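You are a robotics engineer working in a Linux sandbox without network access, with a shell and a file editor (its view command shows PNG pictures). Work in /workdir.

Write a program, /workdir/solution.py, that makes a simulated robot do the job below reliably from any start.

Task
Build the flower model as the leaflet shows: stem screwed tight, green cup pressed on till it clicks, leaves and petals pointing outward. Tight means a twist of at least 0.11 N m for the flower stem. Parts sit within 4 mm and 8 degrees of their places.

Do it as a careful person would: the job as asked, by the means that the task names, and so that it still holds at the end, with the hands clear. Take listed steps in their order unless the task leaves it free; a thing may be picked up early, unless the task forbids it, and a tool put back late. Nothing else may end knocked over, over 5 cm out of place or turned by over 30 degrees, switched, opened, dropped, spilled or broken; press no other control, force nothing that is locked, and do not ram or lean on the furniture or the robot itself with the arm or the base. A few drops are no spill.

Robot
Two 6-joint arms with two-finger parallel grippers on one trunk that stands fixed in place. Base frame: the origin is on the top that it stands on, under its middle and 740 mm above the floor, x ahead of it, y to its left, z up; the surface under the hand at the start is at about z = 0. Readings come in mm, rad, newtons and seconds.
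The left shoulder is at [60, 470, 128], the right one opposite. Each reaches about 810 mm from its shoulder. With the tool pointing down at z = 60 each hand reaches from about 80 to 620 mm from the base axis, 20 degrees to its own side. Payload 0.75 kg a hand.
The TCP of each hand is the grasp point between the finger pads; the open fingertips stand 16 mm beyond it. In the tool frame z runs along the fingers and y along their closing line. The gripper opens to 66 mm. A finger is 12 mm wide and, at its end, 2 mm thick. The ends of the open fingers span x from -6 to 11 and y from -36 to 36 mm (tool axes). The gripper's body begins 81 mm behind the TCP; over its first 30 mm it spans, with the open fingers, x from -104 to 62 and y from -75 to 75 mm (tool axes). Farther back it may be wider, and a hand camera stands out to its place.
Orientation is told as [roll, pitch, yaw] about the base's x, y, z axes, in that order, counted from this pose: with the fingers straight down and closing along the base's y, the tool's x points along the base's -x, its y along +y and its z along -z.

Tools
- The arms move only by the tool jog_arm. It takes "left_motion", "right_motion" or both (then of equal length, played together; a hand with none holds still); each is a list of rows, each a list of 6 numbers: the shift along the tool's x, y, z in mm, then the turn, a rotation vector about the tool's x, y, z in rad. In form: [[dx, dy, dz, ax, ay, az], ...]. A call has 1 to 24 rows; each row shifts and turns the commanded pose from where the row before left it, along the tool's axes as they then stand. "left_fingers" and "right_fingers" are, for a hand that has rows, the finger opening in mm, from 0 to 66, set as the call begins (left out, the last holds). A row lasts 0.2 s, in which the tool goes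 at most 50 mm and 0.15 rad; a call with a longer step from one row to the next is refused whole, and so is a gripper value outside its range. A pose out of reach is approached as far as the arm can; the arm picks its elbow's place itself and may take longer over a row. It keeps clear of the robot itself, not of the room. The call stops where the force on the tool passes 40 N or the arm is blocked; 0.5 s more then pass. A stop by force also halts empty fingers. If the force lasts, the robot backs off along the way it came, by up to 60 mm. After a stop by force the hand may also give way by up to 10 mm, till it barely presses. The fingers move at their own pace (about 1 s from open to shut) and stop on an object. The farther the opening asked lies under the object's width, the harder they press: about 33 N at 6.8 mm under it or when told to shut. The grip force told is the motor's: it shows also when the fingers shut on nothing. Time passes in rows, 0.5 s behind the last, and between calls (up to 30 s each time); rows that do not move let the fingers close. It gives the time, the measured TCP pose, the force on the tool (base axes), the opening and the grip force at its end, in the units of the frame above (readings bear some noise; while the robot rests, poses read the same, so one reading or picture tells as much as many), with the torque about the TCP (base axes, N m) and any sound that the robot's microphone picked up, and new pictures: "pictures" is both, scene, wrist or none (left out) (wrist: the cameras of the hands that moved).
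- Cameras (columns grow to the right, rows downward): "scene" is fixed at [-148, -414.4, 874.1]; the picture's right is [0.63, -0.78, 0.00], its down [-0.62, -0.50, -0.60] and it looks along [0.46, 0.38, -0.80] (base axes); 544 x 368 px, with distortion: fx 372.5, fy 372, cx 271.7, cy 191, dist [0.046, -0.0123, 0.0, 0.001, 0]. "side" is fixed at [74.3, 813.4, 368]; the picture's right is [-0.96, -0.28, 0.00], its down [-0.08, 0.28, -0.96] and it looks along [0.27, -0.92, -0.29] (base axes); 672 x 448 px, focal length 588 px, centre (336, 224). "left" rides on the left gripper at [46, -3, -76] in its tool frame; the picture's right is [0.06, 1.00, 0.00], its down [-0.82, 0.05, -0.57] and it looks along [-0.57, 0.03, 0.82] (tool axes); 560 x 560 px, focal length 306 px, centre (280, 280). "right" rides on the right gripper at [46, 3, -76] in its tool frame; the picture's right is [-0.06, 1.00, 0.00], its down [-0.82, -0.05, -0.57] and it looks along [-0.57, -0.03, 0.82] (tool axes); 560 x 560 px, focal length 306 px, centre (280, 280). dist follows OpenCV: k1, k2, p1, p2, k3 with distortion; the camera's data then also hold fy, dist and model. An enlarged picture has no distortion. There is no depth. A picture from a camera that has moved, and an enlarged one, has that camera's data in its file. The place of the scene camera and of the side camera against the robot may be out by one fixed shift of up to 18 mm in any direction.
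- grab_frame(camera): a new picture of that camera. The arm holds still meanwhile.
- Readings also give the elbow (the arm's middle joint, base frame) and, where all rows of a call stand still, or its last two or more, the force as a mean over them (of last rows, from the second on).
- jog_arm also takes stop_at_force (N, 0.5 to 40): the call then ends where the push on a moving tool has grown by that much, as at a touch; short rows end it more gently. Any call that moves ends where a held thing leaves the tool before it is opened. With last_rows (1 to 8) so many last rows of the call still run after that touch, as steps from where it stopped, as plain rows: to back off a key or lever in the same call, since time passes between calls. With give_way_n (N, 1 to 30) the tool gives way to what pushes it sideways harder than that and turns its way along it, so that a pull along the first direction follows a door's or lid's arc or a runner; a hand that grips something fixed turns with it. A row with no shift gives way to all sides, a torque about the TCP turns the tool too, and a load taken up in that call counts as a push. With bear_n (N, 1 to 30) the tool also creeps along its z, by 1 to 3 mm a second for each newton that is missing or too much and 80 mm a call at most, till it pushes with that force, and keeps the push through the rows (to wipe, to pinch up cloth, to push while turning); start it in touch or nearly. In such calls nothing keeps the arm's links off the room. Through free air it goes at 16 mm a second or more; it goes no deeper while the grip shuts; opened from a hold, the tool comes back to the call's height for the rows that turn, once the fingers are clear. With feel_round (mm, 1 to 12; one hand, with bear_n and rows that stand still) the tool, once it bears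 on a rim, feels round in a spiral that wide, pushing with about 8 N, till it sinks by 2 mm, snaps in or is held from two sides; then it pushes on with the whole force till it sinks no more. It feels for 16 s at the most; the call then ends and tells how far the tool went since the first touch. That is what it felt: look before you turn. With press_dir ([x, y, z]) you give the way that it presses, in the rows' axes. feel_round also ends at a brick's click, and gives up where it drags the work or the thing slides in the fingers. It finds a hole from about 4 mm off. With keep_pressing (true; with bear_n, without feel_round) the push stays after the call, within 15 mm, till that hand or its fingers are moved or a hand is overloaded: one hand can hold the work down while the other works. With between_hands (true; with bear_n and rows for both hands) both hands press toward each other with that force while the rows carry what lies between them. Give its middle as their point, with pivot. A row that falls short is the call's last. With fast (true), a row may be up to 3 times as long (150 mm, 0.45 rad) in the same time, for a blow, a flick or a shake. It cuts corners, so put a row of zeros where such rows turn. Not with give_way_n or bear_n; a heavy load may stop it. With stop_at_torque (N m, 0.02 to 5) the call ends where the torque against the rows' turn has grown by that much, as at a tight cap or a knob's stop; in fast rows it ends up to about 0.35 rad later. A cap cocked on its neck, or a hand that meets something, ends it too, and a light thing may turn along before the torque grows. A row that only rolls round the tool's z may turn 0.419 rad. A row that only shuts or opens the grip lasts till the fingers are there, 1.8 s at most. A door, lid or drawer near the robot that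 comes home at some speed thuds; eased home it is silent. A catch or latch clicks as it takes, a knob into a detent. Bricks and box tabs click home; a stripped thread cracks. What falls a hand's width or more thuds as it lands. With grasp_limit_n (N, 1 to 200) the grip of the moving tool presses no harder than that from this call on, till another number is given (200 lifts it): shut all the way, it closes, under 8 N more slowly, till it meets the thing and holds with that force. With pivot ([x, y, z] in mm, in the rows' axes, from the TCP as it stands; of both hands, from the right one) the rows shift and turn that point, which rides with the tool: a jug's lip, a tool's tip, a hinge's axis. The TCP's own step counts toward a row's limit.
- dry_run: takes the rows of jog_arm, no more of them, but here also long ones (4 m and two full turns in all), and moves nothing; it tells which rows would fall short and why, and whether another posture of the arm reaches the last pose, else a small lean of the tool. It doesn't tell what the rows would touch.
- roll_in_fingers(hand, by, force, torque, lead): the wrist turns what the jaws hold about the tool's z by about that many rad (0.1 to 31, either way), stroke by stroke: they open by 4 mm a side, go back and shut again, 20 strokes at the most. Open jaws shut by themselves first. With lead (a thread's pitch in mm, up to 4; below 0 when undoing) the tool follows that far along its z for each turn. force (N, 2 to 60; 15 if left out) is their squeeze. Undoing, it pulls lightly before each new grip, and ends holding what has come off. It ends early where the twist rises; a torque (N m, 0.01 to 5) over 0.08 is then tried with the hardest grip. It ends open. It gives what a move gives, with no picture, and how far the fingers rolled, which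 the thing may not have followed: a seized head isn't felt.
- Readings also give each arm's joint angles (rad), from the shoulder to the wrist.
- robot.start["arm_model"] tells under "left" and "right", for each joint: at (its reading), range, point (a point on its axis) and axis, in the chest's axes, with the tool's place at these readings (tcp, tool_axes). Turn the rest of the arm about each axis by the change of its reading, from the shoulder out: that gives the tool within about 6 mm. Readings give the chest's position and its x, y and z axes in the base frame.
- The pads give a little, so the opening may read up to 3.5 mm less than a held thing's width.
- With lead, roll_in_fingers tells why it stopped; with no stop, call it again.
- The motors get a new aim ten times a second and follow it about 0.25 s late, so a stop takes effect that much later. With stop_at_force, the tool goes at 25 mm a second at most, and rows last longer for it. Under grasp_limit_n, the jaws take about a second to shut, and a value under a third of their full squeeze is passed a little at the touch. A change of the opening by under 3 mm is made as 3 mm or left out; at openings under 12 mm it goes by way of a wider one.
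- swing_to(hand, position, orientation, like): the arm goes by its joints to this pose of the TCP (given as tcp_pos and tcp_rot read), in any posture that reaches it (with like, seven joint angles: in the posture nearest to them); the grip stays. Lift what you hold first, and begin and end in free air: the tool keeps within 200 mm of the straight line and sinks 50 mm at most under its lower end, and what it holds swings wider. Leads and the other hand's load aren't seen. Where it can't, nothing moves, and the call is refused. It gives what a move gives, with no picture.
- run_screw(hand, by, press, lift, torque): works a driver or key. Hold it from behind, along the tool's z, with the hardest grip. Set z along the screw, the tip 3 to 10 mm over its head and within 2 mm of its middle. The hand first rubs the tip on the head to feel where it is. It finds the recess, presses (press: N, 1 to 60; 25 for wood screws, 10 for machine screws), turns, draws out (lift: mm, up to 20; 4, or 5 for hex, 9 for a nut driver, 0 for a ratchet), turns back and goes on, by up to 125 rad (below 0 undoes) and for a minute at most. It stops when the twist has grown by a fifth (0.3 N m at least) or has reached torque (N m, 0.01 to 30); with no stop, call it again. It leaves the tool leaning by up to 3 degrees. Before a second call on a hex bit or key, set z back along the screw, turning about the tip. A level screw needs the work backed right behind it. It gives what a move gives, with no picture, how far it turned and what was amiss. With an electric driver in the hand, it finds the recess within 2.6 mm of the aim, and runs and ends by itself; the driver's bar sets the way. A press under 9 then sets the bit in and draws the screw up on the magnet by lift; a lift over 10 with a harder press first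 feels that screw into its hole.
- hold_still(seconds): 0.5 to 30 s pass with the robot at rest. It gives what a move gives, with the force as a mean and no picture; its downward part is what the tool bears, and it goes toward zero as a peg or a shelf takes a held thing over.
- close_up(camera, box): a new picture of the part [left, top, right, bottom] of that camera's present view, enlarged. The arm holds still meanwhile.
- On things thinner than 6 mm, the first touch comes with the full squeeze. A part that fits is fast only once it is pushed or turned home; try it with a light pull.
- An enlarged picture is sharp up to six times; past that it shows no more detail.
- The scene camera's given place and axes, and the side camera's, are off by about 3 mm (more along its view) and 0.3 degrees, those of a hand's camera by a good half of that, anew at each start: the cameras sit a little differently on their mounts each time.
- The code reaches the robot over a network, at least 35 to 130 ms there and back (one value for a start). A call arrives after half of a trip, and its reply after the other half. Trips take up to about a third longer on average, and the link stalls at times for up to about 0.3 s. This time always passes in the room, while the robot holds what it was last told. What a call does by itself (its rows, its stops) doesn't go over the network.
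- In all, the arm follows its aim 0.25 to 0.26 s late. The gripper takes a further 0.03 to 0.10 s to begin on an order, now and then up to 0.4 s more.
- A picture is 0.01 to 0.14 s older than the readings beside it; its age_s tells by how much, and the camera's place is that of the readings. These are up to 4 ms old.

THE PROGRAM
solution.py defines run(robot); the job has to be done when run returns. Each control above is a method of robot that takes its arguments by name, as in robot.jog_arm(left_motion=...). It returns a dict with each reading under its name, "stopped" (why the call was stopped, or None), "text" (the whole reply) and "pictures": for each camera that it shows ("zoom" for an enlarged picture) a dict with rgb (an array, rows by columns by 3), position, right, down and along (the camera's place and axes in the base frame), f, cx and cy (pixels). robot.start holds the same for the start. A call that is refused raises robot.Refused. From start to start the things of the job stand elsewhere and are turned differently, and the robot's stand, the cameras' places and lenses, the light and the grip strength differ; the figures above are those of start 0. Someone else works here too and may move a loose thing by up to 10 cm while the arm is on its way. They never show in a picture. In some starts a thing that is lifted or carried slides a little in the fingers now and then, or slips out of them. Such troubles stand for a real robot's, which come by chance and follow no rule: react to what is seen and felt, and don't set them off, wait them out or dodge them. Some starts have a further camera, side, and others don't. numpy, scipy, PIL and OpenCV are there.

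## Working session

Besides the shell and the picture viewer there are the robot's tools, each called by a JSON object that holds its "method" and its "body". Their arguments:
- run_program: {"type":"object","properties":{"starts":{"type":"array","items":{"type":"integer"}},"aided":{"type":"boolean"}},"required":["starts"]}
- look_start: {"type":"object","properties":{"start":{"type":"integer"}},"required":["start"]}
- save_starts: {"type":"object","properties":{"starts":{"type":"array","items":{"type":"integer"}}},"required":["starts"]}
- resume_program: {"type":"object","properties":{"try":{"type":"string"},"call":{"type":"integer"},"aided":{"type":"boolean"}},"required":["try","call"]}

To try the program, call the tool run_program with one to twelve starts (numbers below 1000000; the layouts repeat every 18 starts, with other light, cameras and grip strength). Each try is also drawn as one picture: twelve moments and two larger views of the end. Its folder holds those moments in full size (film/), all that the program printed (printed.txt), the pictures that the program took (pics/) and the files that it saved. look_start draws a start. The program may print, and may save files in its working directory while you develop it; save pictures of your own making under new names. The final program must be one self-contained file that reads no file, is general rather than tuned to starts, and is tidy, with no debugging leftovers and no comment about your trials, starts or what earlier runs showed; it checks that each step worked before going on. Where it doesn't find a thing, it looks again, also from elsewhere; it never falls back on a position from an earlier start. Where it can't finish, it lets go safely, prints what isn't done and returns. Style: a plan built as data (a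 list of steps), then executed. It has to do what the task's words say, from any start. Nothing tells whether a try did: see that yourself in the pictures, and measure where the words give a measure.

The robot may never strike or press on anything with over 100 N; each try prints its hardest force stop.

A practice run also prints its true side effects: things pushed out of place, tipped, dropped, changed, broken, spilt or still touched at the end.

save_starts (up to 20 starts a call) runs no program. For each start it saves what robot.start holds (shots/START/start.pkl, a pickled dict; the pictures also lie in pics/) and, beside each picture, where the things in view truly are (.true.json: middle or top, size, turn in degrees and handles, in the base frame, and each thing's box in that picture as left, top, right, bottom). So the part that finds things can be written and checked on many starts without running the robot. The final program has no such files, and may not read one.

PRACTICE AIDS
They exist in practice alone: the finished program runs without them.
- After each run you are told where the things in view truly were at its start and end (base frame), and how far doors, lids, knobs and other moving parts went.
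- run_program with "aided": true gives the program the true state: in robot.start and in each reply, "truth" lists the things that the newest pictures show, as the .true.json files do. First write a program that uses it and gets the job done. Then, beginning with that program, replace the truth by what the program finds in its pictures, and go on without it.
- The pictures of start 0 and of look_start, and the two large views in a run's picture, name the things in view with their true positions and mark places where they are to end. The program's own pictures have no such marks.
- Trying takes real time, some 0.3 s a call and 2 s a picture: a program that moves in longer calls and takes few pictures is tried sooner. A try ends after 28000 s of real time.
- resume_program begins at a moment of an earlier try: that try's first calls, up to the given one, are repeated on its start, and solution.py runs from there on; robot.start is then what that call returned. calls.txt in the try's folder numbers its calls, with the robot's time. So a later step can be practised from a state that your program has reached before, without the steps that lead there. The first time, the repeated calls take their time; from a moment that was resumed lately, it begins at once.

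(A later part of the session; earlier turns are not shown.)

```bash
cd /workdir; ls; ls src dev runs | head -100; wc -l src/*
```

```text
dev
mont.py
pics
runs
shots
solution.py
src
start0
v
dev:
__pycache__
cupm.py
env.py
err0.pkl
err13.pkl
err7.pkl
exp.py
exp_old.py
hook.py
k.pkl
leaf.pkl
lg.py
m_base.py
m_base2.py
m_col.py
m_cov.py
m_cup.py
m_err.py
m_err2.py
m_fing.py
m_fr.py
m_k.py
m_k2.py
m_lag.py
m_lay.py
m_leaflet.py
m_multi.py
m_multi2.py
m_petal.py
m_rest.py
m_rest2.py
m_rests.py
m_tray.py
m_tray2.py
off.py
petal.pkl
petal2.pkl
shapes0.py
st_cal.pkl
st_leaf.pkl
st_stem.pkl
survey
t_find.py
t_plan.py
views
vis.py
xlib.py

runs:
002_start0
003_start0
004_start13
004_start7
005_start0
006_start0
007_start0
007_start5
008_start0
009_start0
010_start0
011_start0
012_start0
013_start0
014_start0
015_start0
016_start0
017_start0
018_start0
019_start0
020_start0
020_start1
020_start10
020_start12
020_start3
020_start7
021_start0
021_start3
021_start7
022_start0
023_start0
024_start0
025_start0

src:
a_geom.py
b_shape.py
c_parts.py
d_vision.py
e_arm.py
f_find.py
g_room.py
h_choose.py
i_survey.py
j_handle.py
k_build.py
   97 src/a_geom.py
  113 src/b_shape.py
  135 src/c_parts.py
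  242 src/d_vision.py
  249 src/e_arm.py
   87 src/f_find.py
  182 src/g_room.py
   85 src/h_choose.py
  195 src/i_survey.py
  140 src/j_handle.py
  125 src/k_build.py
 1650 total
```

```bash
cd /workdir; cat src/a_geom.py src/b_shape.py src/c_parts.py
```

```text
import math
from collections import namedtuple
from functools import lru_cache

import cv2
import numpy as np
from scipy.spatial import ConvexHull, cKDTree
from scipy.spatial.transform import Rotation

# ----------------------------------------------------------------------------
# Geometry. Poses are 4 x 4 matrices, lengths are mm, angles are rad.
# ----------------------------------------------------------------------------
DEG = math.pi / 180
X, Y, Z = np.eye(3)
DOWN = np.diag([-1.0, 1.0, -1.0])


def rot(vector):
    return cv2.Rodrigues(np.asarray(vector, float))[0]


def rotvec(R):
    return Rotation.from_matrix(R[:3, :3]).as_rotvec()


def pose(R=np.eye(3), p=(0, 0, 0)):
    T = np.eye(4)
    T[:3, :3], T[:3, 3] = R, p
    return T


def shift(*p):
    return pose(p=np.ravel(p))


def turn(axis, angle):
    return pose(rot(np.asarray(axis) * angle))


def inv(T):
    return pose(T[:3, :3].T, -T[:3, :3].T @ T[:3, 3])


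def put(T, points):
    return np.asarray(points, float) @ T[:3, :3].T + T[:3, 3]


def step_of(d):
    """The pose that six numbers (shift, rotation vector) stand for."""
    return pose(rot(d[3:]), d[:3])


def gap_between(A, B):
    """B as seen from A, as six numbers."""
    D = inv(A) @ B
    return np.r_[D[:3, 3], rotvec(D)]


def blend(A, B, share):
    return A @ step_of(gap_between(A, B) * share)


def norm(v):
    return float(np.linalg.norm(v))


def unit(v):
    return np.asarray(v, float) / max(norm(v), 1e-9)


def wrap(angle, period=2 * math.pi):
    return (angle + period / 2) % period - period / 2


def heading(v):
    return math.atan2(v[1], v[0])


def angle_between(a, b):
    return math.atan2(norm(np.cross(a, b)), float(np.dot(a, b)))


def swing(a, b):
    """The smallest rotation that takes direction a to direction b."""
    axis = np.cross(a, b)
    if norm(axis) < 1e-9:
        axis = np.cross(a, X if abs(unit(a)[0]) < 0.9 else Y)
    return rot(unit(axis) * angle_between(a, b))


def tool_pose(p, yaw=0.0, lean=0.0):
    """Fingers down, the camera looking toward yaw; lean tips the fingers that way."""
    return pose(rot(Z * yaw) @ rot(-Y * lean) @ DOWN, p)


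def ramp(x, low, high):
    return np.clip((x - low) / (high - low), 0, 1)


# ----------------------------------------------------------------------------
# Shapes: triangle meshes whose faces carry a paint.
# ----------------------------------------------------------------------------
# hue and its half width (degrees), least and most chroma, shade (0 black .. 9 bright)
Paint = namedtuple("Paint", "hue width least most shade")
PAINTS = {
    "air": None,
    "pink": Paint(-8, 30, 0.16, 9, 7),
    "magenta": Paint(-2, 30, 0.25, 9, 4),
    "green": Paint(150, 27, 0.16, 9, 5),
    "green side": Paint(150, 27, 0.16, 9, 3),
    "lime": Paint(115, 22, 0.2, 9, 7),
    "lime side": Paint(115, 24, 0.2, 9, 4),
    "yellow": Paint(70, 16, 0.72, 9, 7),
    "cream": Paint(85, 45, 0.04, 0.42, 6),
    "label": Paint(82, 25, 0.2, 0.8, 8),
    "wood": Paint(58, 25, 0.18, 0.9, 6),
    "felt": Paint(0, 999, -1, 0.3, 3),
    "paper": Paint(0, 999, -1, 0.25, 8),
    "steel": Paint(0, 999, -1, 0.3, 8),
    "slate": Paint(0, 999, -1, 0.3, 2),
    "finger": Paint(0, 999, -1, 0.3, 1),
    "hole": Paint(0, 999, -1, 9, 0),
    "blank": None,
}
PAINT = {name: k for k, name in enumerate(PAINTS)}


def loft(rings, paint, caps=None):
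    """Skin over rings that run anticlockwise about the way from the first to the last."""
    rings = np.asarray(rings, float)
    m, n = rings.shape[:2]
    bands = [paint] * (m - 1) if isinstance(paint, str) else list(paint)
    first, last = caps or (bands[0], bands[-1])
    a = np.arange(n)
    b = (a + 1) % n
    faces, paints = [], []
    for k, band in enumerate(bands):
        lo, hi = k * n, (k + 1) * n
        faces += [np.c_[lo + a, lo + b, hi + b], np.c_[lo + a, hi + b, hi + a]]
        paints += [band] * (2 * n)
    top = (m - 1) * n
    faces += [np.c_[b, a, np.full(n, m * n)], np.c_[top + a, top + b, np.full(n, m * n + 1)]]
    paints += [first] * n + [last] * n
    points = np.vstack([rings.reshape(-1, 3), rings[0].mean(0), rings[-1].mean(0)])
    return points, np.vstack(faces), np.array([PAINT[name] for name in paints])


def circle(r, z, n=20, at=(0, 0)):
    a = np.arange(n) * 2 * math.pi / n
    return np.c_[at[0] + r * np.cos(a), at[1] + r * np.sin(a), np.full(n, z)]


def oblong(hx, hy, z, r=0.0):
    """A rectangle of these half sizes, its corners rounded by r."""
    points = []
    for k, (sx, sy) in enumerate(((1, 1), (-1, 1), (-1, -1), (1, -1))):
        for a in (np.array([0, 30, 60, 90]) + 90 * k) * DEG if r else [0]:
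            points.append([sx * (hx - r) + r * math.cos(a), sy * (hy - r) + r * math.sin(a), z])
    return np.array(points)


def lathe(profile, paint, caps=None, n=20):
    return loft([circle(r, z, n) for r, z in profile], paint, caps)


def decal(ring, paint):
    """A flat patch that faces up."""
    k = np.arange(1, len(ring) - 1)
    return np.asarray(ring, float), np.c_[0 * k, k, k + 1], np.full(len(k), PAINT[paint])


def moved(T, piece):
    return put(T, piece[0]), piece[1], piece[2]


class Shape:
    def __init__(self, *pieces):
        starts = np.cumsum([0] + [len(p[0]) for p in pieces])
        self.points = np.vstack([p[0] for p in pieces])
        self.faces = np.vstack([p[1] + s for p, s in zip(pieces, starts)])
        self.paint = np.concatenate([p[2] for p in pieces])
        corner = self.points[self.faces]
        self.normals = np.cross(corner[:, 1] - corner[:, 0], corner[:, 2] - corner[:, 0])
        self.levels = np.einsum("ij,ij->i", self.normals, corner[:, 0])
        self.edges = np.stack([self.faces, np.roll(self.faces, -1, 1)], 2).reshape(-1, 2)
        self.owner = np.repeat(np.arange(len(self.faces)), 3)
        owners = {tuple(e): f for e, f in zip(self.edges.tolist(), self.owner)}
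        self.other = np.array([owners.get((b, a), -1) for a, b in self.edges.tolist()])
        self.middle = (self.points.min(0) + self.points.max(0)) / 2
        self.radius = np.linalg.norm(self.points - self.middle, axis=1).max()

    def cloud(self, spacing):
        """Points all over the surface, about this far apart."""
        spots = []
        for a, b, c in self.points[self.faces]:
            n = int(max(norm(b - a), norm(c - a), norm(c - b)) / spacing) + 1
            i, j = np.triu_indices(n + 1)
            spots.append(a + np.outer(i / n, b - a) + np.outer(1 - j / n, c - a))
        spots = np.vstack(spots)
        return spots[np.unique(np.round(spots / spacing), axis=0, return_index=True)[1]]

    def facing(self, T):
        """Which faces look toward a camera in whose frame the shape stands at T."""
        return self.normals @ inv(T)[:3, 3] > self.levels

    def outline_edges(self, T):
        front = self.facing(T)
        shown = front[self.owner] & (self.paint[self.owner] != PAINT["blank"])
        rim = (self.other < 0) | ~front[self.other]
        return self.edges[shown & (rim | (self.paint[self.owner] < self.paint[self.other]))]


# ----------------------------------------------------------------------------
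# The kit. A part's origin is where it sits on its seat; z is up, x is along a blade.
# ----------------------------------------------------------------------------
def slot_mark(T):
    return moved(T, decal(oblong(3.3, 7.3, 0.02), "hole"))


def base_shapes():
    body = lathe([(65, -BASE_THICK), (65.7, -3), (65.1, -0.8), (63.5, 0)], "slate", n=48)
    stud = lathe([(3.9, 0), (3.9, 11), (3.1, 12)], "steel")
    label = moved(shift(47, 0, 0), decal(oblong(6.05, 26.05, 0.1), "label"))
    return Shape(body, stud, label, *map(slot_mark, LEAF_SEATS)), Shape(label)


def tray_shape():
    holders = [(x, y, 17, 12) for x, y in ((-85, 356), (0, 356), (85, 356), (-45, 236), (45, 236), (50, -265.5),
                                           (115, -265.5))] + [(-28, -291, 14, 14), (-93, -250, 11, 100.5)]
    return Shape(decal(oblong(*TRAY_HALF, 0), "felt"),
                 loft([oblong(*(TRAY_HALF + 5), z) for z in (-TRAY_TOP, -0.1)], "blank"),
                 *(moved(shift(x, y, 0), loft([oblong(hx, hy, z) for z in (0, 15)], "wood"))
                   for x, y, hx, hy in holders))


def cup_shape():
    fifth = ((63.0, 0), (62.55, 18), (75.8, 34.3), (76.5, 36), (75.8, 37.7), (62.55, 54))
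    rim = np.array([rot(Z * (72 * k + a) * DEG) @ X * r for k in range(5) for r, a in fifth])
    return Shape(loft([rim - 15 * Z, rim], "green side", ("green side", "green")),
                 lathe([(14, -CUP_FOOT), (14, -15)], "blank"),
                 lathe([(14, 0), (14, BOSS)], "blank", ("blank", "lime"), 24),
                 decal(circle(5.3, BOSS + 0.02), "hole"), *map(slot_mark, PETAL_SEATS),
                 *(moved(T, decal(circle(3.3, 0.02, 16), "hole")) for T in STAMEN_SEATS))


def bladed_shapes(stations, block_paint, blade_paint):
    """A block with a tab and a blade. Stations are x, z and half width."""
    block = loft([oblong(4 + r, 7 + r, z, r) for r, z in ((0.5, 0.1), (1.5, 0.7), (2, 2), (2, 17), (1.5, 18.3),
                                                          (0.5, 18.9))], block_paint)
    across = np.linspace(-1, 1, 7)
    tops = [np.c_[np.full(7, x), w * across, z + 0.007 * (w * across) ** 2] for x, z, w in stations]
    blade = loft([np.vstack([top - 2.7 * Z, top[::-1]]) for top in tops], blade_paint)
    tab = loft([oblong(2.7, 6.8, z) for z in (-14, 0.5)], block_paint)
    bare = Shape(block, blade)
    return Shape(block, blade, tab), bare, bare


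def turned_shapes(profile, paints, *firsts):
    """A round part: whole, and from each of these points of its profile on."""
    return [Shape(lathe(profile[k:], paints[k:])) for k in (0, *firsts)]


def finger_shape(gap):
    pieces = []
    for side in (1, -1):
        rings = []
        for z, back, front, inner, outer in ((-62, -29.7, 23.2, 7.9, 39.5), (16, -1.4, 8.45, -0.05, 2.15)):
            low, high = sorted((side * (gap / 2 + inner), side * (gap / 2 + outer)))
            rings.append([[front, high, z], [back, high, z], [back, low, z], [front, low, z]])
        pieces.append(loft(rings, "finger", ("blank", "finger")))
        pieces.append(moved(shift(14, side * (gap / 2 + 42), 0),
                            loft([oblong(14, 30, z) for z in (-66, -47)], "blank")))
    return Shape(*pieces)


def grip(z, yaw=0.0, lean=0.0, x=0.0):
    """The tool's pose in a part's frame, with the middle of the fingertips at (x, 0, z). Angles are degrees."""
    return tool_pose([x, 0, z], yaw * DEG, lean * DEG) @ shift(-TIPS)


def blade_grips(behind, over):
    """On the block's sides, the camera behind the block or over the blade. The hand leans toward the blade by these."""
    return [Grip(grip(5 + 0.15 * max(out - 10, 0), yaw, out if yaw else -out, -0.1 * max(out - 5, 0)), 14.0,
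                 0.6 * bool(yaw) + (out / 30) ** 2) for yaw, outward in ((0, behind), (180, over)) for out in outward]


def round_grips(z, width, leans, cost=0.0, yaws=(0,)):
    return [Grip(grip(z + (z < 5) * 5.5 * math.sin(lean * DEG), yaw, lean), width, cost + (lean / 35) ** 2 + 0.3 * (lean < 0))
            for lean in leans for yaw in yaws]


class Kind:
    """bare: the shape without what a seat hides. patch: the piece that has the telling paint.
    depth: how far it sinks into or onto its seat. period: the turn about z after which it is the same, or 0.
    rests: roll and pitch (degrees) in which it may be found, and how high its lowest point is then.
    grips: those by which it can be seated. other_grips only serve to lay it down anew."""

    def __init__(self, name, count, shapes, paint, depth, period, rests, grips=(), other_grips=()):
        self.name, self.count, self.paint, self.depth, self.period = name, count, paint, depth, period
        self.shape, self.bare, self.patch = shapes
        self.rests, self.grips, self.all_grips = rests, grips, [*grips, *other_grips]
        self.spins = [turn(Z, a * DEG) for a in range(0, 360, period or 15)]
        self.cloud = self.shape.cloud(5.0 if self.shape.radius < 100 else 12.0)


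Grip = namedtuple("Grip", "tool width cost")
TIPS = np.array([3.5, 0, 16])
TRAY_HALF = np.array([149.5, 375])
TRAY_TOP, BASE_THICK, STEM_SHOULDER, CUP_FOOT, BOSS = 8.0, 24.0, 105.0, 36.5, 14.5
STEM_FOOT = 0.3
LEVEL_LEANS = (70, 85, 100, -70, -85, -100)
CUP_TOP = STEM_FOOT + STEM_SHOULDER + CUP_FOOT - 12
LEAF_SEATS = [turn(Z, a * DEG) @ shift(40, 0, 0) for a in (70, -70)]
PETAL_SEATS = [turn(Z, 72 * k * DEG) @ shift(51, 0, 0) for k in range(5)]
STAMEN_SEATS = [turn(Z, (72 * k + 36) * DEG) @ shift(34, 0, 0) for k in range(5)]

TRAY = Kind("tray", 1, [tray_shape()] * 3, "felt", 0, 360, ())
BOARD = Kind("leaflet", 1, [Shape(moved(turn(Y, -60 * DEG) @ shift(153, 0, 0), decal(oblong(153, 212, 0), "paper")))] * 3,
             "paper", 0, 360, ())
BASE = Kind("base", 1, [base_shapes()[k] for k in (0, 0, 1)], "label", 0, 360, [(0, 0, 0)])
CUP = Kind("cup", 1, [cup_shape()] * 3, "green", 12, 72, [(0, 0, 0), (0, 22, 0)],
           round_grips(1.5, 28, (0, 10, 20, 30), yaws=range(0, 72, 12)))
STEM = Kind("stem", 1, turned_shapes([(13, 0), (13, 21), (9.5, 41.5), (9, STEM_SHOULDER), (5, STEM_SHOULDER + 0.01),
                                      (5, 116), (4, 117)], ["green"] * 6, 0, 0), "green", 12, 0,
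            [(0, 0, 0), (0, 92, 0)], round_grips(65, 18.5, (0, 15, 30, 45, 55)), round_grips(50, 18.5, LEVEL_LEANS))
LEAF = Kind("leaf", 2, bladed_shapes(
    [(5.5, 13.3, 8.1), (12.5, 18.1, 10.2), (19.6, 22.6, 13.9), (27.6, 27.4, 18.2), (36.4, 32.3, 21.3),
     (45.1, 36.9, 22.0), (54.0, 41.1, 20.9), (62.9, 44.8, 18.5), (71.6, 48.2, 14.9), (80.5, 51.1, 10.0),
     (87.6, 53.1, 5.0), (93.7, 54.7, 0.5)], "green", "green"), "green", 14, 360,
    [(0, 3, 1), (0, 35, 0), (45, 30, 0), (-45, 30, 0), (180, -24, 0), (84, -15, 0), (-84, -15, 0)],
    blade_grips((20, 25), (4, 9, 14, 20, 25)), blade_grips(range(-75, 26, 15), range(-75, 26, 15)))
PETAL = Kind("petal", 5, bladed_shapes(
    [(5.5, 12.9, 7.9), (13.5, 16.5, 10.5), (21.7, 20.0, 15.0), (29.7, 23.1, 20.2), (37.7, 25.9, 24.9),
     (45.8, 28.6, 28.7), (53.8, 31.0, 30.8), (62.0, 33.1, 30.8), (68.3, 34.5, 28.9), (74.0, 35.7, 25.6),
     (78.8, 36.6, 20.9), (82.8, 37.3, 14.6), (85.3, 37.6, 7.7), (86.1, 37.7, 2.1)], "magenta", "pink"), "pink", 14, 360,
    [(0, 3, 1), (0, 26, 0), (40, 22, 0), (-40, 22, 0), (180, -18, 0), (84, -20, 0), (-84, -20, 0)],
    blade_grips(range(-40, 21, 10), range(-40, 21, 10)), blade_grips(range(-70, 21, 15), range(-70, 21, 15)))
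PISTIL = Kind("pistil", 1, turned_shapes(
    [(4, -14), (5, -13), (5, 0), (8, 0.01), (12.2, 5.3), (13, 15), (9, 24), (4, 30), (4, 48.7), (8, 52.7), (8, 61.8),
     (5.4, 64)], ["lime"] * 11, 3, 0), "lime", 14, 0, [(0, 0, 0), (0, 96, 0)],
    round_grips(7, 26, (0, 15, 30, 40, 50, 58, -15, -30, -40, -50)), round_grips(12, 26, LEVEL_LEANS))
STAMEN = Kind("stamen", 5, turned_shapes(
    [(2, -14), (3, -13), (3, 0), (5.2, 0.01), (5.2, 2.9), (2.8, 2.91), (2.8, 36), (6.4, 38.5), (6.8, 45), (6.45, 52.2),
     (3, 56)], ["cream"] * 6 + ["yellow"] * 4, 3, 6), "yellow", 14, 0, [(0, 0, 1), (0, 89, 0)],
    round_grips(40, 13.6, (0, 10, 20, 30, 40, 50, -15, -30, -45)), round_grips(45, 13.6, LEVEL_LEANS))
```

```bash
cd /workdir; cat src/d_vision.py src/e_arm.py
```

```text
# ----------------------------------------------------------------------------
# Vision: a shape's pose is found by drawing its outline onto the edges in a picture.
# ----------------------------------------------------------------------------
def hue_chroma(rgb):
    r, g, b = rgb[..., 0], rgb[..., 1], rgb[..., 2]
    level = (r + g + b) / 3 + 8
    u, v = (r - g) / level, ((r + g) / 2 - b) / level
    return np.arctan2(v, u) / DEG, np.hypot(u, v)


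PAINT_TABLE = np.array([p or (0, 999, -1, 9, np.nan) for p in PAINTS.values()], float)


def likeness(hue, chroma, paint):
    """0..1: how well colours agree with a paint (an index, or an array of them)."""
    centre, width, least, most = (PAINT_TABLE[paint, k] for k in range(4))
    return (ramp(width - np.abs(wrap(hue - centre, 360)), -7, 7)
            * ramp(chroma - least, -0.05, 0.05) * ramp(most - chroma, -0.08, 0.08))


class Picture:
    """A picture without distortion. Its eye is the camera's pose in the frame that fits work in."""

    def __init__(self, data, eye, gains=(1, 1, 1), screens=()):
        self.rgb = np.asarray(data["rgb"], np.float32) * np.asarray(gains, np.float32)
        self.f, self.centre = data["f"], np.array([data["cx"], data["cy"]])
        self.size = np.array(self.rgb.shape[1::-1])
        self.eye, self.screens = eye, list(screens)
        self.blurred, self.colours = {}, None

    def project(self, points):
        """Pixels of points that are given in the camera's frame."""
        return self.centre + self.f * points[..., :2] / np.maximum(points[..., 2:], 1.0)

    def pixels(self, points):
        return self.project(put(inv(self.eye), points))

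    def rays(self, uv):
        uv = (np.asarray(uv, float) - self.centre) / self.f
        return np.concatenate([uv, np.ones_like(uv[..., :1])], -1) @ self.eye[:3, :3].T

    def on_level(self, uv, z):
        ray = self.rays(uv)
        return self.eye[:3, 3] + ray * (z - self.eye[2, 3]) / np.minimum(ray[..., 2:], -1e-3)

    def inside(self, uv, margin=0):
        return np.all((uv > margin) & (uv < self.size - margin), axis=-1)

    def sample(self, uv, blur=0.8):
        if blur not in self.blurred:
            self.blurred[blur] = cv2.GaussianBlur(self.rgb, (0, 0), blur)
        uv = (uv - 0.5).astype(np.float32)
        return cv2.remap(self.blurred[blur], uv[..., 0], uv[..., 1], cv2.INTER_LINEAR,
                         borderMode=cv2.BORDER_REPLICATE)

    def mask(self, paint):
        if self.colours is None:
            self.colours = hue_chroma(cv2.GaussianBlur(self.rgb, (0, 0), 1.0))
        return likeness(*self.colours, PAINT[paint]) > 0.5

    def triangles(self, shape, T):
        """Pixels, depths and paints of the faces that the camera sees from the front."""
        T = inv(self.eye) @ T
        points = put(T, shape.points)
        keep = shape.facing(T) & (points[shape.faces, 2].min(1) > 4)
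        faces = shape.faces[keep]
        return self.project(points)[faces], points[faces, 2], shape.paint[keep]

    def cover(self, placed):
        """The pixels that these (shape, pose) pairs cover."""
        return filled([corners for item in placed for corners in self.triangles(*item)[0]], self.rgb.shape[:2])


def filled(triangles, size):
    canvas = np.zeros(size, np.uint8)
    for corners in np.clip((np.array(triangles) - 0.5) * 16, -1e6, 1e6).astype(np.int32):
        cv2.fillConvexPoly(canvas, corners, 1, shift=4)
    return canvas > 0


def grown(mask, by):
    side = 2 * max(int(round(by)), 1) + 1
    return cv2.dilate(mask.astype(np.uint8), cv2.getStructuringElement(cv2.MORPH_ELLIPSE, (side, side))) > 0


def surface_at(uv, triangles):
    """Depth and paint of the nearest face at each pixel."""
    corners, depths, paints = triangles
    low, high = corners.min(1), corners.max(1)
    near = np.nonzero(np.all((high > uv.min(0)) & (low < uv.max(0)), axis=1))[0]
    low, high = low[near], high[near]
    i, j = np.nonzero((uv[:, :1] >= low[:, 0]) & (uv[:, :1] <= high[:, 0])
                      & (uv[:, 1:] >= low[:, 1]) & (uv[:, 1:] <= high[:, 1]))
    j = near[j]
    d = corners[j] - uv[i, None]
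    share = np.roll(d[..., 0], -1, 1) * np.roll(d[..., 1], -2, 1) - np.roll(d[..., 1], -1, 1) * np.roll(d[..., 0], -2, 1)
    hit = np.all(share <= 0, axis=1) & (share.sum(1) < -1e-9)
    i, j, share = i[hit], j[hit], share[hit]
    z = share.sum(1) / (share / depths[j]).sum(1)
    order = np.argsort(-z)
    depth, paint = np.full(len(uv), np.inf), np.zeros(len(uv), int)
    depth[i[order]], paint[i[order]] = z[order], paints[j[order]]
    return depth, paint


def joined(triangle_sets):
    return [np.concatenate(column) for column in zip(*triangle_sets)]


Outline = namedtuple("Outline", "ends share points uv normals inner outer")


def outline(picture, shape, T, screen, count):
    """About count points on the shape's visible outline, with the paints on both sides."""
    local = inv(picture.eye) @ T
    points = put(local, shape.points)
    edges = shape.outline_edges(local)
    edges = edges[points[edges, 2].min(1) > 10]
    ends = picture.project(points)[edges]
    keep = np.all((ends.max(1) > 0) & (ends.min(1) < picture.size), axis=1)
    edges, ends = edges[keep], ends[keep]
    length = np.linalg.norm(ends[:, 1] - ends[:, 0], axis=1) + 1e-9
    if length.sum() < 20:
        return None
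    total = np.cumsum(length)
    spacing = max(total[-1] / (2 * count), 2.0)
    at = np.arange(spacing / 2, total[-1], spacing)
    k = np.searchsorted(total, at)
    edges, share = edges[k], (1 - (total[k] - at) / length[k])[:, None]
    along = (ends[k, 1] - ends[k, 0]) / length[k, None]
    normals = np.c_[-along[:, 1], along[:, 0]]
    spots = points[edges[:, 0]] * (1 - share) + points[edges[:, 1]] * share
    uv = picture.project(spots)
    own = picture.triangles(shape, T)
    depth, paint = surface_at(np.vstack([uv - normals, uv + normals]), own)
    inner, outer = np.split(paint, 2)
    keep = (picture.inside(uv, 4) & (depth[len(uv):] > spots[:, 2] * (1 - 3 / picture.f) - 1.5)
            & (inner != outer) & (inner != PAINT["air"]) & (inner != PAINT["blank"]))
    if screen:
        margin = 0.012 * picture.f
        probes = np.vstack([uv, uv + margin * normals, uv - margin * normals])
        keep &= surface_at(probes, screen)[0].reshape(3, -1).min(0) > spots[:, 2] - 1.0
    if keep.sum() < 6:
        return None
    spots = shape.points[edges[:, 0]] * (1 - share) + shape.points[edges[:, 1]] * share
    return Outline(*(column[keep] for column in (edges, share, spots, uv, normals, inner, outer)))


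def find_edges(picture, line, reach):
    """For each outline point: how far along its normal the matching edge lies, and how well it matches."""
    stride = 1 if reach <= 12 else 2 if reach <= 26 else 4
    half = int(reach / stride) + 4
    offsets = np.arange(-half, half + 1) * float(stride)
    uv = line.uv[:, None] + offsets[:, None] * line.normals[:, None]
    side = line.normals[:, None, ::-1] * [1.2 * stride, -1.2 * stride]
    rgb = sum(picture.sample(uv + k * side, 0.7 * stride) for k in (-1, 0, 1)) / 3
    inner, outer = (rgb[:, :-6] + rgb[:, 1:-5]) / 2, (rgb[:, 5:-1] + rgb[:, 6:]) / 2
    slope = np.linalg.norm(rgb[:, 4:-2] - rgb[:, 2:-4], axis=2)
    light_in, light_out = inner.mean(2) + 10, outer.mean(2) + 10
    contrast = 2 * np.linalg.norm(inner - outer, axis=2) / (light_in + light_out)
    p_in, p_out = line.inner[:, None], line.outer[:, None]
    c_in, c_out = hue_chroma(inner), hue_chroma(outer)
    brighter = np.log(light_in / light_out)
    order = np.nan_to_num(np.sign(PAINT_TABLE[p_in, 4] - PAINT_TABLE[p_out, 4]))
    grey = PAINT_TABLE[p_in, 1] > 180
    alike = np.abs(PAINT_TABLE[p_in, 0] - PAINT_TABLE[p_out, 0]) < 45
    unknown = np.isnan(PAINT_TABLE[p_out, 4])
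    beyond = np.where(unknown, 1 - 0.7 * likeness(*c_out, p_in), likeness(*c_out, p_out))
    order = np.where(unknown, np.where(grey, np.sign(PAINT_TABLE[p_in, 4] - 4), 0),
                     np.where(grey | alike | (p_out == PAINT["hole"]), order, 0))
    match = (likeness(*c_in, p_in) * beyond * contrast / (contrast + 0.25) * ramp(contrast, 0.05, 0.12)
             * np.where(order == 0, 1, ramp(order * brighter, -0.02, 0.1)))
    before, here, after = slope[:, :-2], slope[:, 1:-1], slope[:, 2:]
    offsets, match = offsets[4:-4], match[:, 1:-1] * (here >= before) * (here > after)
    match *= picture.inside(uv[:, 4:-4], 2)
    best = np.argmax(match * (1 - 0.6 * (offsets / (reach + stride)) ** 2) ** 2, axis=1)
    row = np.arange(len(best))
    before, here, after = before[row, best], here[row, best], after[row, best]
    fine = 0.5 * (before - after) / np.minimum(before - 2 * here + after, -1e-6)
    return offsets[best] + stride * np.clip(fine, -1, 1), match[row, best]


def edge_rows(picture, T, points, normals):
    """Pixels of shape points, and how they move along the normals with a small step of the pose."""
    local = inv(picture.eye) @ T
    spots = put(local, points)
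    depth = spots[:, 2:]
    pull = picture.f / depth * np.c_[normals, -np.sum(normals * spots[:, :2], 1) / depth[:, 0]] @ local[:3, :3]
    return picture.project(spots), np.c_[pull, np.cross(points, pull)]


# score: the share of the visible outline that lies on a matching edge; seen: its number of points
Fit = namedtuple("Fit", "pose score seen information")


def belief(T, shifts, turns, frame=None, about=(0, 0, 0)):
    """Information matrix for steps of T: spreads along and about a frame's axes at a point of the shape."""
    R = (T if frame is None else frame)[:3, :3].T @ T[:3, :3]
    lever = np.cross(np.eye(3), np.asarray(about, float)).T
    A = np.block([[R, R @ lever], [np.zeros((3, 3)), R]])
    A /= np.r_[np.broadcast_to(shifts, 3), np.broadcast_to(turns, 3)][:, None]
    return A.T @ A


def fit(pictures, shape, T, reach=6.0, prior=None, others=(), count=160, finest=0.0, expected=None):
    """Refine pose T, which may be out by reach mm. prior says how firmly the expected pose is believed."""
    expected = T if expected is None else expected
    prior = belief(T, 40, 0.6, about=shape.middle) if prior is None else prior
    screens = [joined([p.triangles(*o) for o in around]) if around else None
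               for p in pictures for around in [p.screens + list(others)]]
    result, last_rounds = Fit(T, 0.0, 0, prior), 2
    while last_rounds:
        found, least = [], True
        for picture, screen in zip(pictures, screens):
            line = outline(picture, shape, T, screen, count)
            if line is None:
                continue
            scale = picture.f / np.median(put(inv(picture.eye) @ T, line.points)[:, 2])
            floor = max(3.0, 0.7 * scale, finest * scale)
            least &= reach * scale <= floor
            span = min(max(reach * scale, floor), 70)
            offset, match = find_edges(picture, line, span)
            found.append((picture, line, line.uv + offset[:, None] * line.normals, match, span, floor))
        if not found:
            return Fit(T, 0.0, 0, prior)
        for tight in (0.6, 0.4, 0.3):
            H, g, good, seen = prior.copy(), prior @ gap_between(T, expected), 0.0, 0
            for picture, line, target, match, span, floor in found:
                uv, J = edge_rows(picture, T, line.points, line.normals)
                miss = np.sum((target - uv) * line.normals, axis=1)
                weight = ramp(match, 0.05, 0.45) / (1 + (miss / (tight * span)) ** 2) ** 2
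                weight *= min(1.0, 40 / len(miss)) / (0.2 * span) ** 2
                H, g = H + J.T @ (J * weight[:, None]), g + J.T @ (weight * miss)
                good += np.sum(ramp(match, 0.05, 0.2) * ramp(np.abs(miss), 0.8 * floor, 0.4 * floor))
                seen += len(miss)
            T = T @ step_of(np.linalg.solve(H, g))
        result = Fit(T, good / seen, seen, H)
        reach *= 0.62
        last_rounds -= least
    return result


# ----------------------------------------------------------------------------
# Arms. Joints: waist, shoulder, elbow, forearm roll, wrist pitch, wrist roll.
# ----------------------------------------------------------------------------
LOWEST = np.array([-2.9, -1.5, 0.38, -2.6, 0.25, -2.9])
HIGHEST = np.array([2.9, 1.38, 2.8, 2.6, 2.15, 2.9])
STIFFNESS = np.array([300, 300, 300, 30, 30, 10]) * 1000.0


def about_y(angle):
    c, s = math.cos(angle), math.sin(angle)
    return np.array([[c, 0, s], [0, 1, 0], [-s, 0, c]])


def about_z(angle):
    c, s = math.cos(angle), math.sin(angle)
    return np.array([[c, -s, 0], [s, c, 0], [0, 0, 1]])


def loads(q):
    """Rough gravity moments on shoulder, elbow and wrist."""
    return np.array([math.sin(q[1]) + 0.83 * math.sin(q[1] + q[2]), math.sin(q[1] + q[2]),
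                     math.sin(q[1] + q[2] + q[4])])


def lags(q):
    """How far each joint's command has to lead it when it moves down, and when it moves up."""
    shoulder, _, wrist = loads(q)
    return (np.array([-0.18, -1.38 * shoulder, -0.78, -0.21, -0.32 - 0.25 * wrist, -0.22]) * DEG,
            np.array([0.18, 0.35 - 0.52 * shoulder, 0.11, 0.21, 0.16 - 0.25 * wrist, 0.22]) * DEG)


class Arm:
    """Poses are those of the true tool. errors holds what has been learnt about the readings."""

    def __init__(self, robot, side):
        self.robot, self.side = robot, side
        model = robot.start["arm_model"][side]
        points = np.array(model["point"])
        self.shoulder = points[1] + robot.start["chest position"]
        self.links = norm(points[3] - points[1]), norm(points[5] - points[3]), norm(model["tcp"] - points[5])
        self.errors = np.zeros(9)
        self.read(robot.start)
        self.aim = self.q + np.mean(lags(self.q), axis=0)
        eye = robot.start["pictures"][side]
        self.mount = inv(self.frames(self.q)[2]) @ eye_of(eye)
        self.gains, self.push = np.ones(3), 0.0

    def read(self, reply):
        R = Rotation.from_euler("xyz", reply[self.side + "_tcp_rot"]).as_matrix() @ DOWN
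        self.q = self.joints(pose(R, reply[self.side + "_tcp_pos"]))
        self.gap, self.reply = reply[self.side + "_finger_gap"], reply

    def frames(self, q):
        """Elbow, wrist and tool for these joint angles."""
        waist = about_z(q[0])
        forearm = waist @ about_y(q[1] + q[2])
        elbow = self.shoulder + self.links[0] * (waist @ about_y(q[1]))[:, 2]
        wrist = elbow + self.links[1] * forearm[:, 2]
        R = forearm @ about_z(q[3]) @ about_y(q[4]) @ about_z(q[5])
        return elbow, wrist, pose(R, wrist + self.links[2] * R[:, 2])

    def joints(self, T):
        upper, fore, hand = self.links
        wrist = T[:3, 3] - hand * T[:3, 2] - self.shoulder
        out, span = math.hypot(*wrist[:2]), norm(wrist)
        bend = math.acos(max(-1, min(1, (span ** 2 - upper ** 2 - fore ** 2) / (2 * upper * fore))))
        lift = math.atan2(out, wrist[2]) - math.atan2(fore * math.sin(bend), upper + fore * math.cos(bend))
        R = (about_z(heading(wrist)) @ about_y(lift + bend)).T @ T[:3, :3]
        return np.array([heading(wrist), lift, bend, math.atan2(R[1, 2], R[0, 2]),
                         math.acos(max(-1, min(1, R[2, 2]))), math.atan2(R[2, 1], -R[2, 0])])

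    def deviation(self, q, errors):
        off = errors[:6].copy()
        off[[1, 2, 4]] += errors[6:] * loads(q)
        return off

    def tool(self, q, errors=None):
        return self.frames(q + self.deviation(q, self.errors if errors is None else errors))[2]

    @property
    def pose(self):
        return self.tool(self.q)

    @property
    def eye(self):
        return self.pose @ self.mount

    def solve(self, T):
        """The readings at which the tool truly is at T."""
        q = self.joints(T)
        return q - self.deviation(q - self.deviation(q, self.errors), self.errors)

    def room(self, q):
        """How far (rad) these joint angles keep from their limits."""
        return min(np.min(q - LOWEST), np.min(HIGHEST - q))

    def call(self, control, **arguments):
        reply = getattr(self.robot, control)(**arguments)
        self.read(reply)
        return reply

    def rows(self, aims):
        """Pairs of a joint command and the row that leads to it."""
        rows = []
        for last, aim in zip([self.aim] + aims, aims):
            pieces, excess = 1, 2
            while excess > 1:
                steps = np.linspace(last, aim, pieces + 1)
                tools = [self.frames(q)[2] for q in steps]
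                gaps = [gap_between(A, B) for A, B in zip(tools, tools[1:])]
                excess = max(np.abs(aim - last).max() / pieces / 0.2,
                             *(max(norm(gap[:3]) / 48, norm(gap[3:]) / 0.145) for gap in gaps))
                pieces = math.ceil(pieces * excess)
            rows += zip(steps[1:], (gap.tolist() for gap in gaps))
        return rows

    def jog(self, rows, fingers=None, **options):
        if fingers is not None:
            options[self.side + "_fingers"] = float(np.clip(fingers, 0, 66))
        return self.call("jog_arm", **{self.side + "_motion": rows}, **options)

    def bend(self, force, at):
        """How far the joints' commands have to lead for a point of the tool to push with this force."""
        spot = lambda q: put(self.frames(q)[2], at)
        return np.array([spot(self.q + d) - spot(self.q) for d in np.eye(6) * 1e-4]) @ force / 1e-4 / STIFFNESS

    def follow(self, path, fingers=None, free=True, push=0.0, **options):
        """Go through these readings, leading each joint by its lag. Tells whether nothing stopped the arm."""
        anchor, aim, way, aims = self.q, self.aim - self.push, np.zeros(6), []
        for k, q in enumerate(path):
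            moving = np.abs(q - anchor) > 0.05 * DEG
            way, anchor = np.where(moving, np.sign(q - anchor), way), np.where(moving, q, anchor)
            down, up = lags(q)
            aim = np.where(way == 0, aim, anchor + np.where(way > 0, up, down))
            aims.append(aim + self.push + (push - self.push) * min(1, (k + 1) / min(len(path), 3)))
        rows, self.push = self.rows(aims), push
        for k in range(0, len(rows), 24):
            reply = self.jog([row for _, row in rows[k:k + 24]], fingers, **options)
            self.aim, fingers = rows[k:k + 24][-1][0], None
            if reply["stopped"]:
                self.aim, self.push = self.q, 0.0
                return False
        if free and not np.any(push):
            down, up = lags(self.q)
            likely = np.where(way == 0, np.clip(self.aim, self.q + down, self.q + up),
                              self.q + np.where(way > 0, up, down))
            self.aim = self.aim + 0.7 * (likely - self.aim)
        return True

    def line(self, A, B, step=20.0):
        gap = gap_between(A, B)
        count = int(max(norm(gap[:3]), 330 * norm(gap[3:])) / step) + 1
        return [self.solve(blend(A, B, k / count)) for k in range(1, count + 1)]

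    def move(self, T, step=20.0, **options):
        return self.follow(self.line(self.pose, T, step), **options)

    def settle(self, T, within=1.0, tries=3):
        for _ in range(tries):
            gap = gap_between(self.pose, T)
            tr("   settle", gap[:3].round(1), (gap[3:] / DEG).round(1), "dq", ((self.solve(T) - self.q) / DEG).round(2), "lead", ((self.aim - self.q) / DEG).round(2))
            if norm(gap[:3]) < within and norm(gap[3:]) < within * 0.8 * DEG:
                break
            self.move(T)

    def fingers(self, gap, **options):
        return self.jog([[0] * 6], gap, **options)

    def picture(self, data):
        screens = [(finger_shape(self.gap), self.pose)]
        return Picture(data, self.eye, self.gains, screens)

    def look(self, points=None, margin=12.0):
        """A picture by the hand's camera; enlarged round these points, if any are given."""
        if points is None:
            return self.picture(self.robot.grab_frame(camera=self.side)["pictures"][self.side])
        lens = self.robot.start["pictures"][self.side]
        size = lens["rgb"].shape[0]
        local = put(inv(self.eye), np.reshape(points, (-1, 3)))
        depth = np.maximum(local[:, 2:], 20)
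        uv = np.clip([lens["cx"], lens["cy"]] + lens["f"] * local[:, :2] / depth, 0, size)
        side = int(np.clip(np.ptp(uv, axis=0).max() + 2 * margin * lens["f"] / np.median(depth), size / 6, size))
        left, top = np.clip((uv.min(0) + uv.max(0) - side) / 2, 0, size - side).astype(int).tolist()
        reply = self.robot.close_up(camera=self.side, box=[left, top, left + side, top + side])
        return self.picture(reply["pictures"]["zoom"])

    def learn_camera(self, data):
        """The grey fingers show the camera's colour cast, and where it sits against them."""
        picture, T = self.picture(data), self.pose
        pixels = picture.rgb[~grown(~picture.cover(picture.screens), 12)]
        low, high = np.percentile(pixels.mean(1), [25, 70])
        grey = pixels[(pixels.mean(1) >= low) & (pixels.mean(1) <= high)].mean(0)
        self.gains = self.gains * np.clip(grey.mean() / grey * [0.985, 0.99, 1.025], 0.8, 1.25)
        picture = Picture(data, self.eye, self.gains)
        found = fit([picture], finger_shape(self.gap), T, 5, belief(T, 1.8, 0.15 * DEG, about=self.mount[:3, 3]))
        if found.score > 0.3:
            self.mount = inv(found.pose) @ self.eye


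def eye_of(data):
    U, _, V = np.linalg.svd(np.array([data["right"], data["down"], data["along"]]).T)
    return pose(U @ V, data["position"])


class Bearings:
    """A Kalman filter over both arms' reading errors and the poses of the base and the cup."""

    def __init__(self, arms):
        self.arms, self.marks = arms, []
        self.spread = np.diag(np.r_[np.tile([1.2] * 6 + [0.5] * 3, 2) * DEG, np.ones(12)] ** 2)

    def block(self, kind):
        return slice(18, 24) if kind is BASE else slice(24, 30)

    def loosen(self, thing, shifts, turns):
        """The thing may have moved by about this much."""
        k = self.block(thing.kind)
        self.spread[k, k] += np.diag(np.r_[shifts, turns] ** 2)

    def mark(self, thing, shifts, turns):
        k = self.block(thing.kind)
        self.marks.append(thing)
        self.spread[k], self.spread[:, k] = 0, 0
        self.loosen(thing, shifts, turns)

    def unmark(self, thing):
        self.marks = [mark for mark in self.marks if mark is not thing]

    def sight(self, arm, thing, found):
        seen = inv(arm.eye) @ found.pose
        H, first = np.zeros((6, 30)), 9 * self.arms.index(arm)
        H[:, self.block(thing.kind)] = np.eye(6)
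        for k, nudge in enumerate(np.eye(9) * 1e-4):
            H[:, first + k] = -gap_between(found.pose, arm.tool(arm.q, arm.errors + nudge) @ arm.mount @ seen) / 1e-4
        noise = (np.linalg.inv(found.information)
                 + np.linalg.inv(belief(found.pose, 0.35, 0.12 * DEG, about=(inv(seen))[:3, 3])))
        miss = gap_between(thing.pose, found.pose)
        weight = np.linalg.inv(H @ self.spread @ H.T + noise)
        gain = self.spread @ H.T @ weight
        change = gain @ miss
        self.spread = self.spread - gain @ H @ self.spread
        self.spread = (self.spread + self.spread.T) / 2
        for k, each in enumerate(self.arms):
            each.errors = each.errors + change[9 * k:9 * k + 9]
        for mark in self.marks:
            mark.pose = mark.pose @ step_of(change[self.block(mark.kind)])
        return miss @ weight @ miss
```

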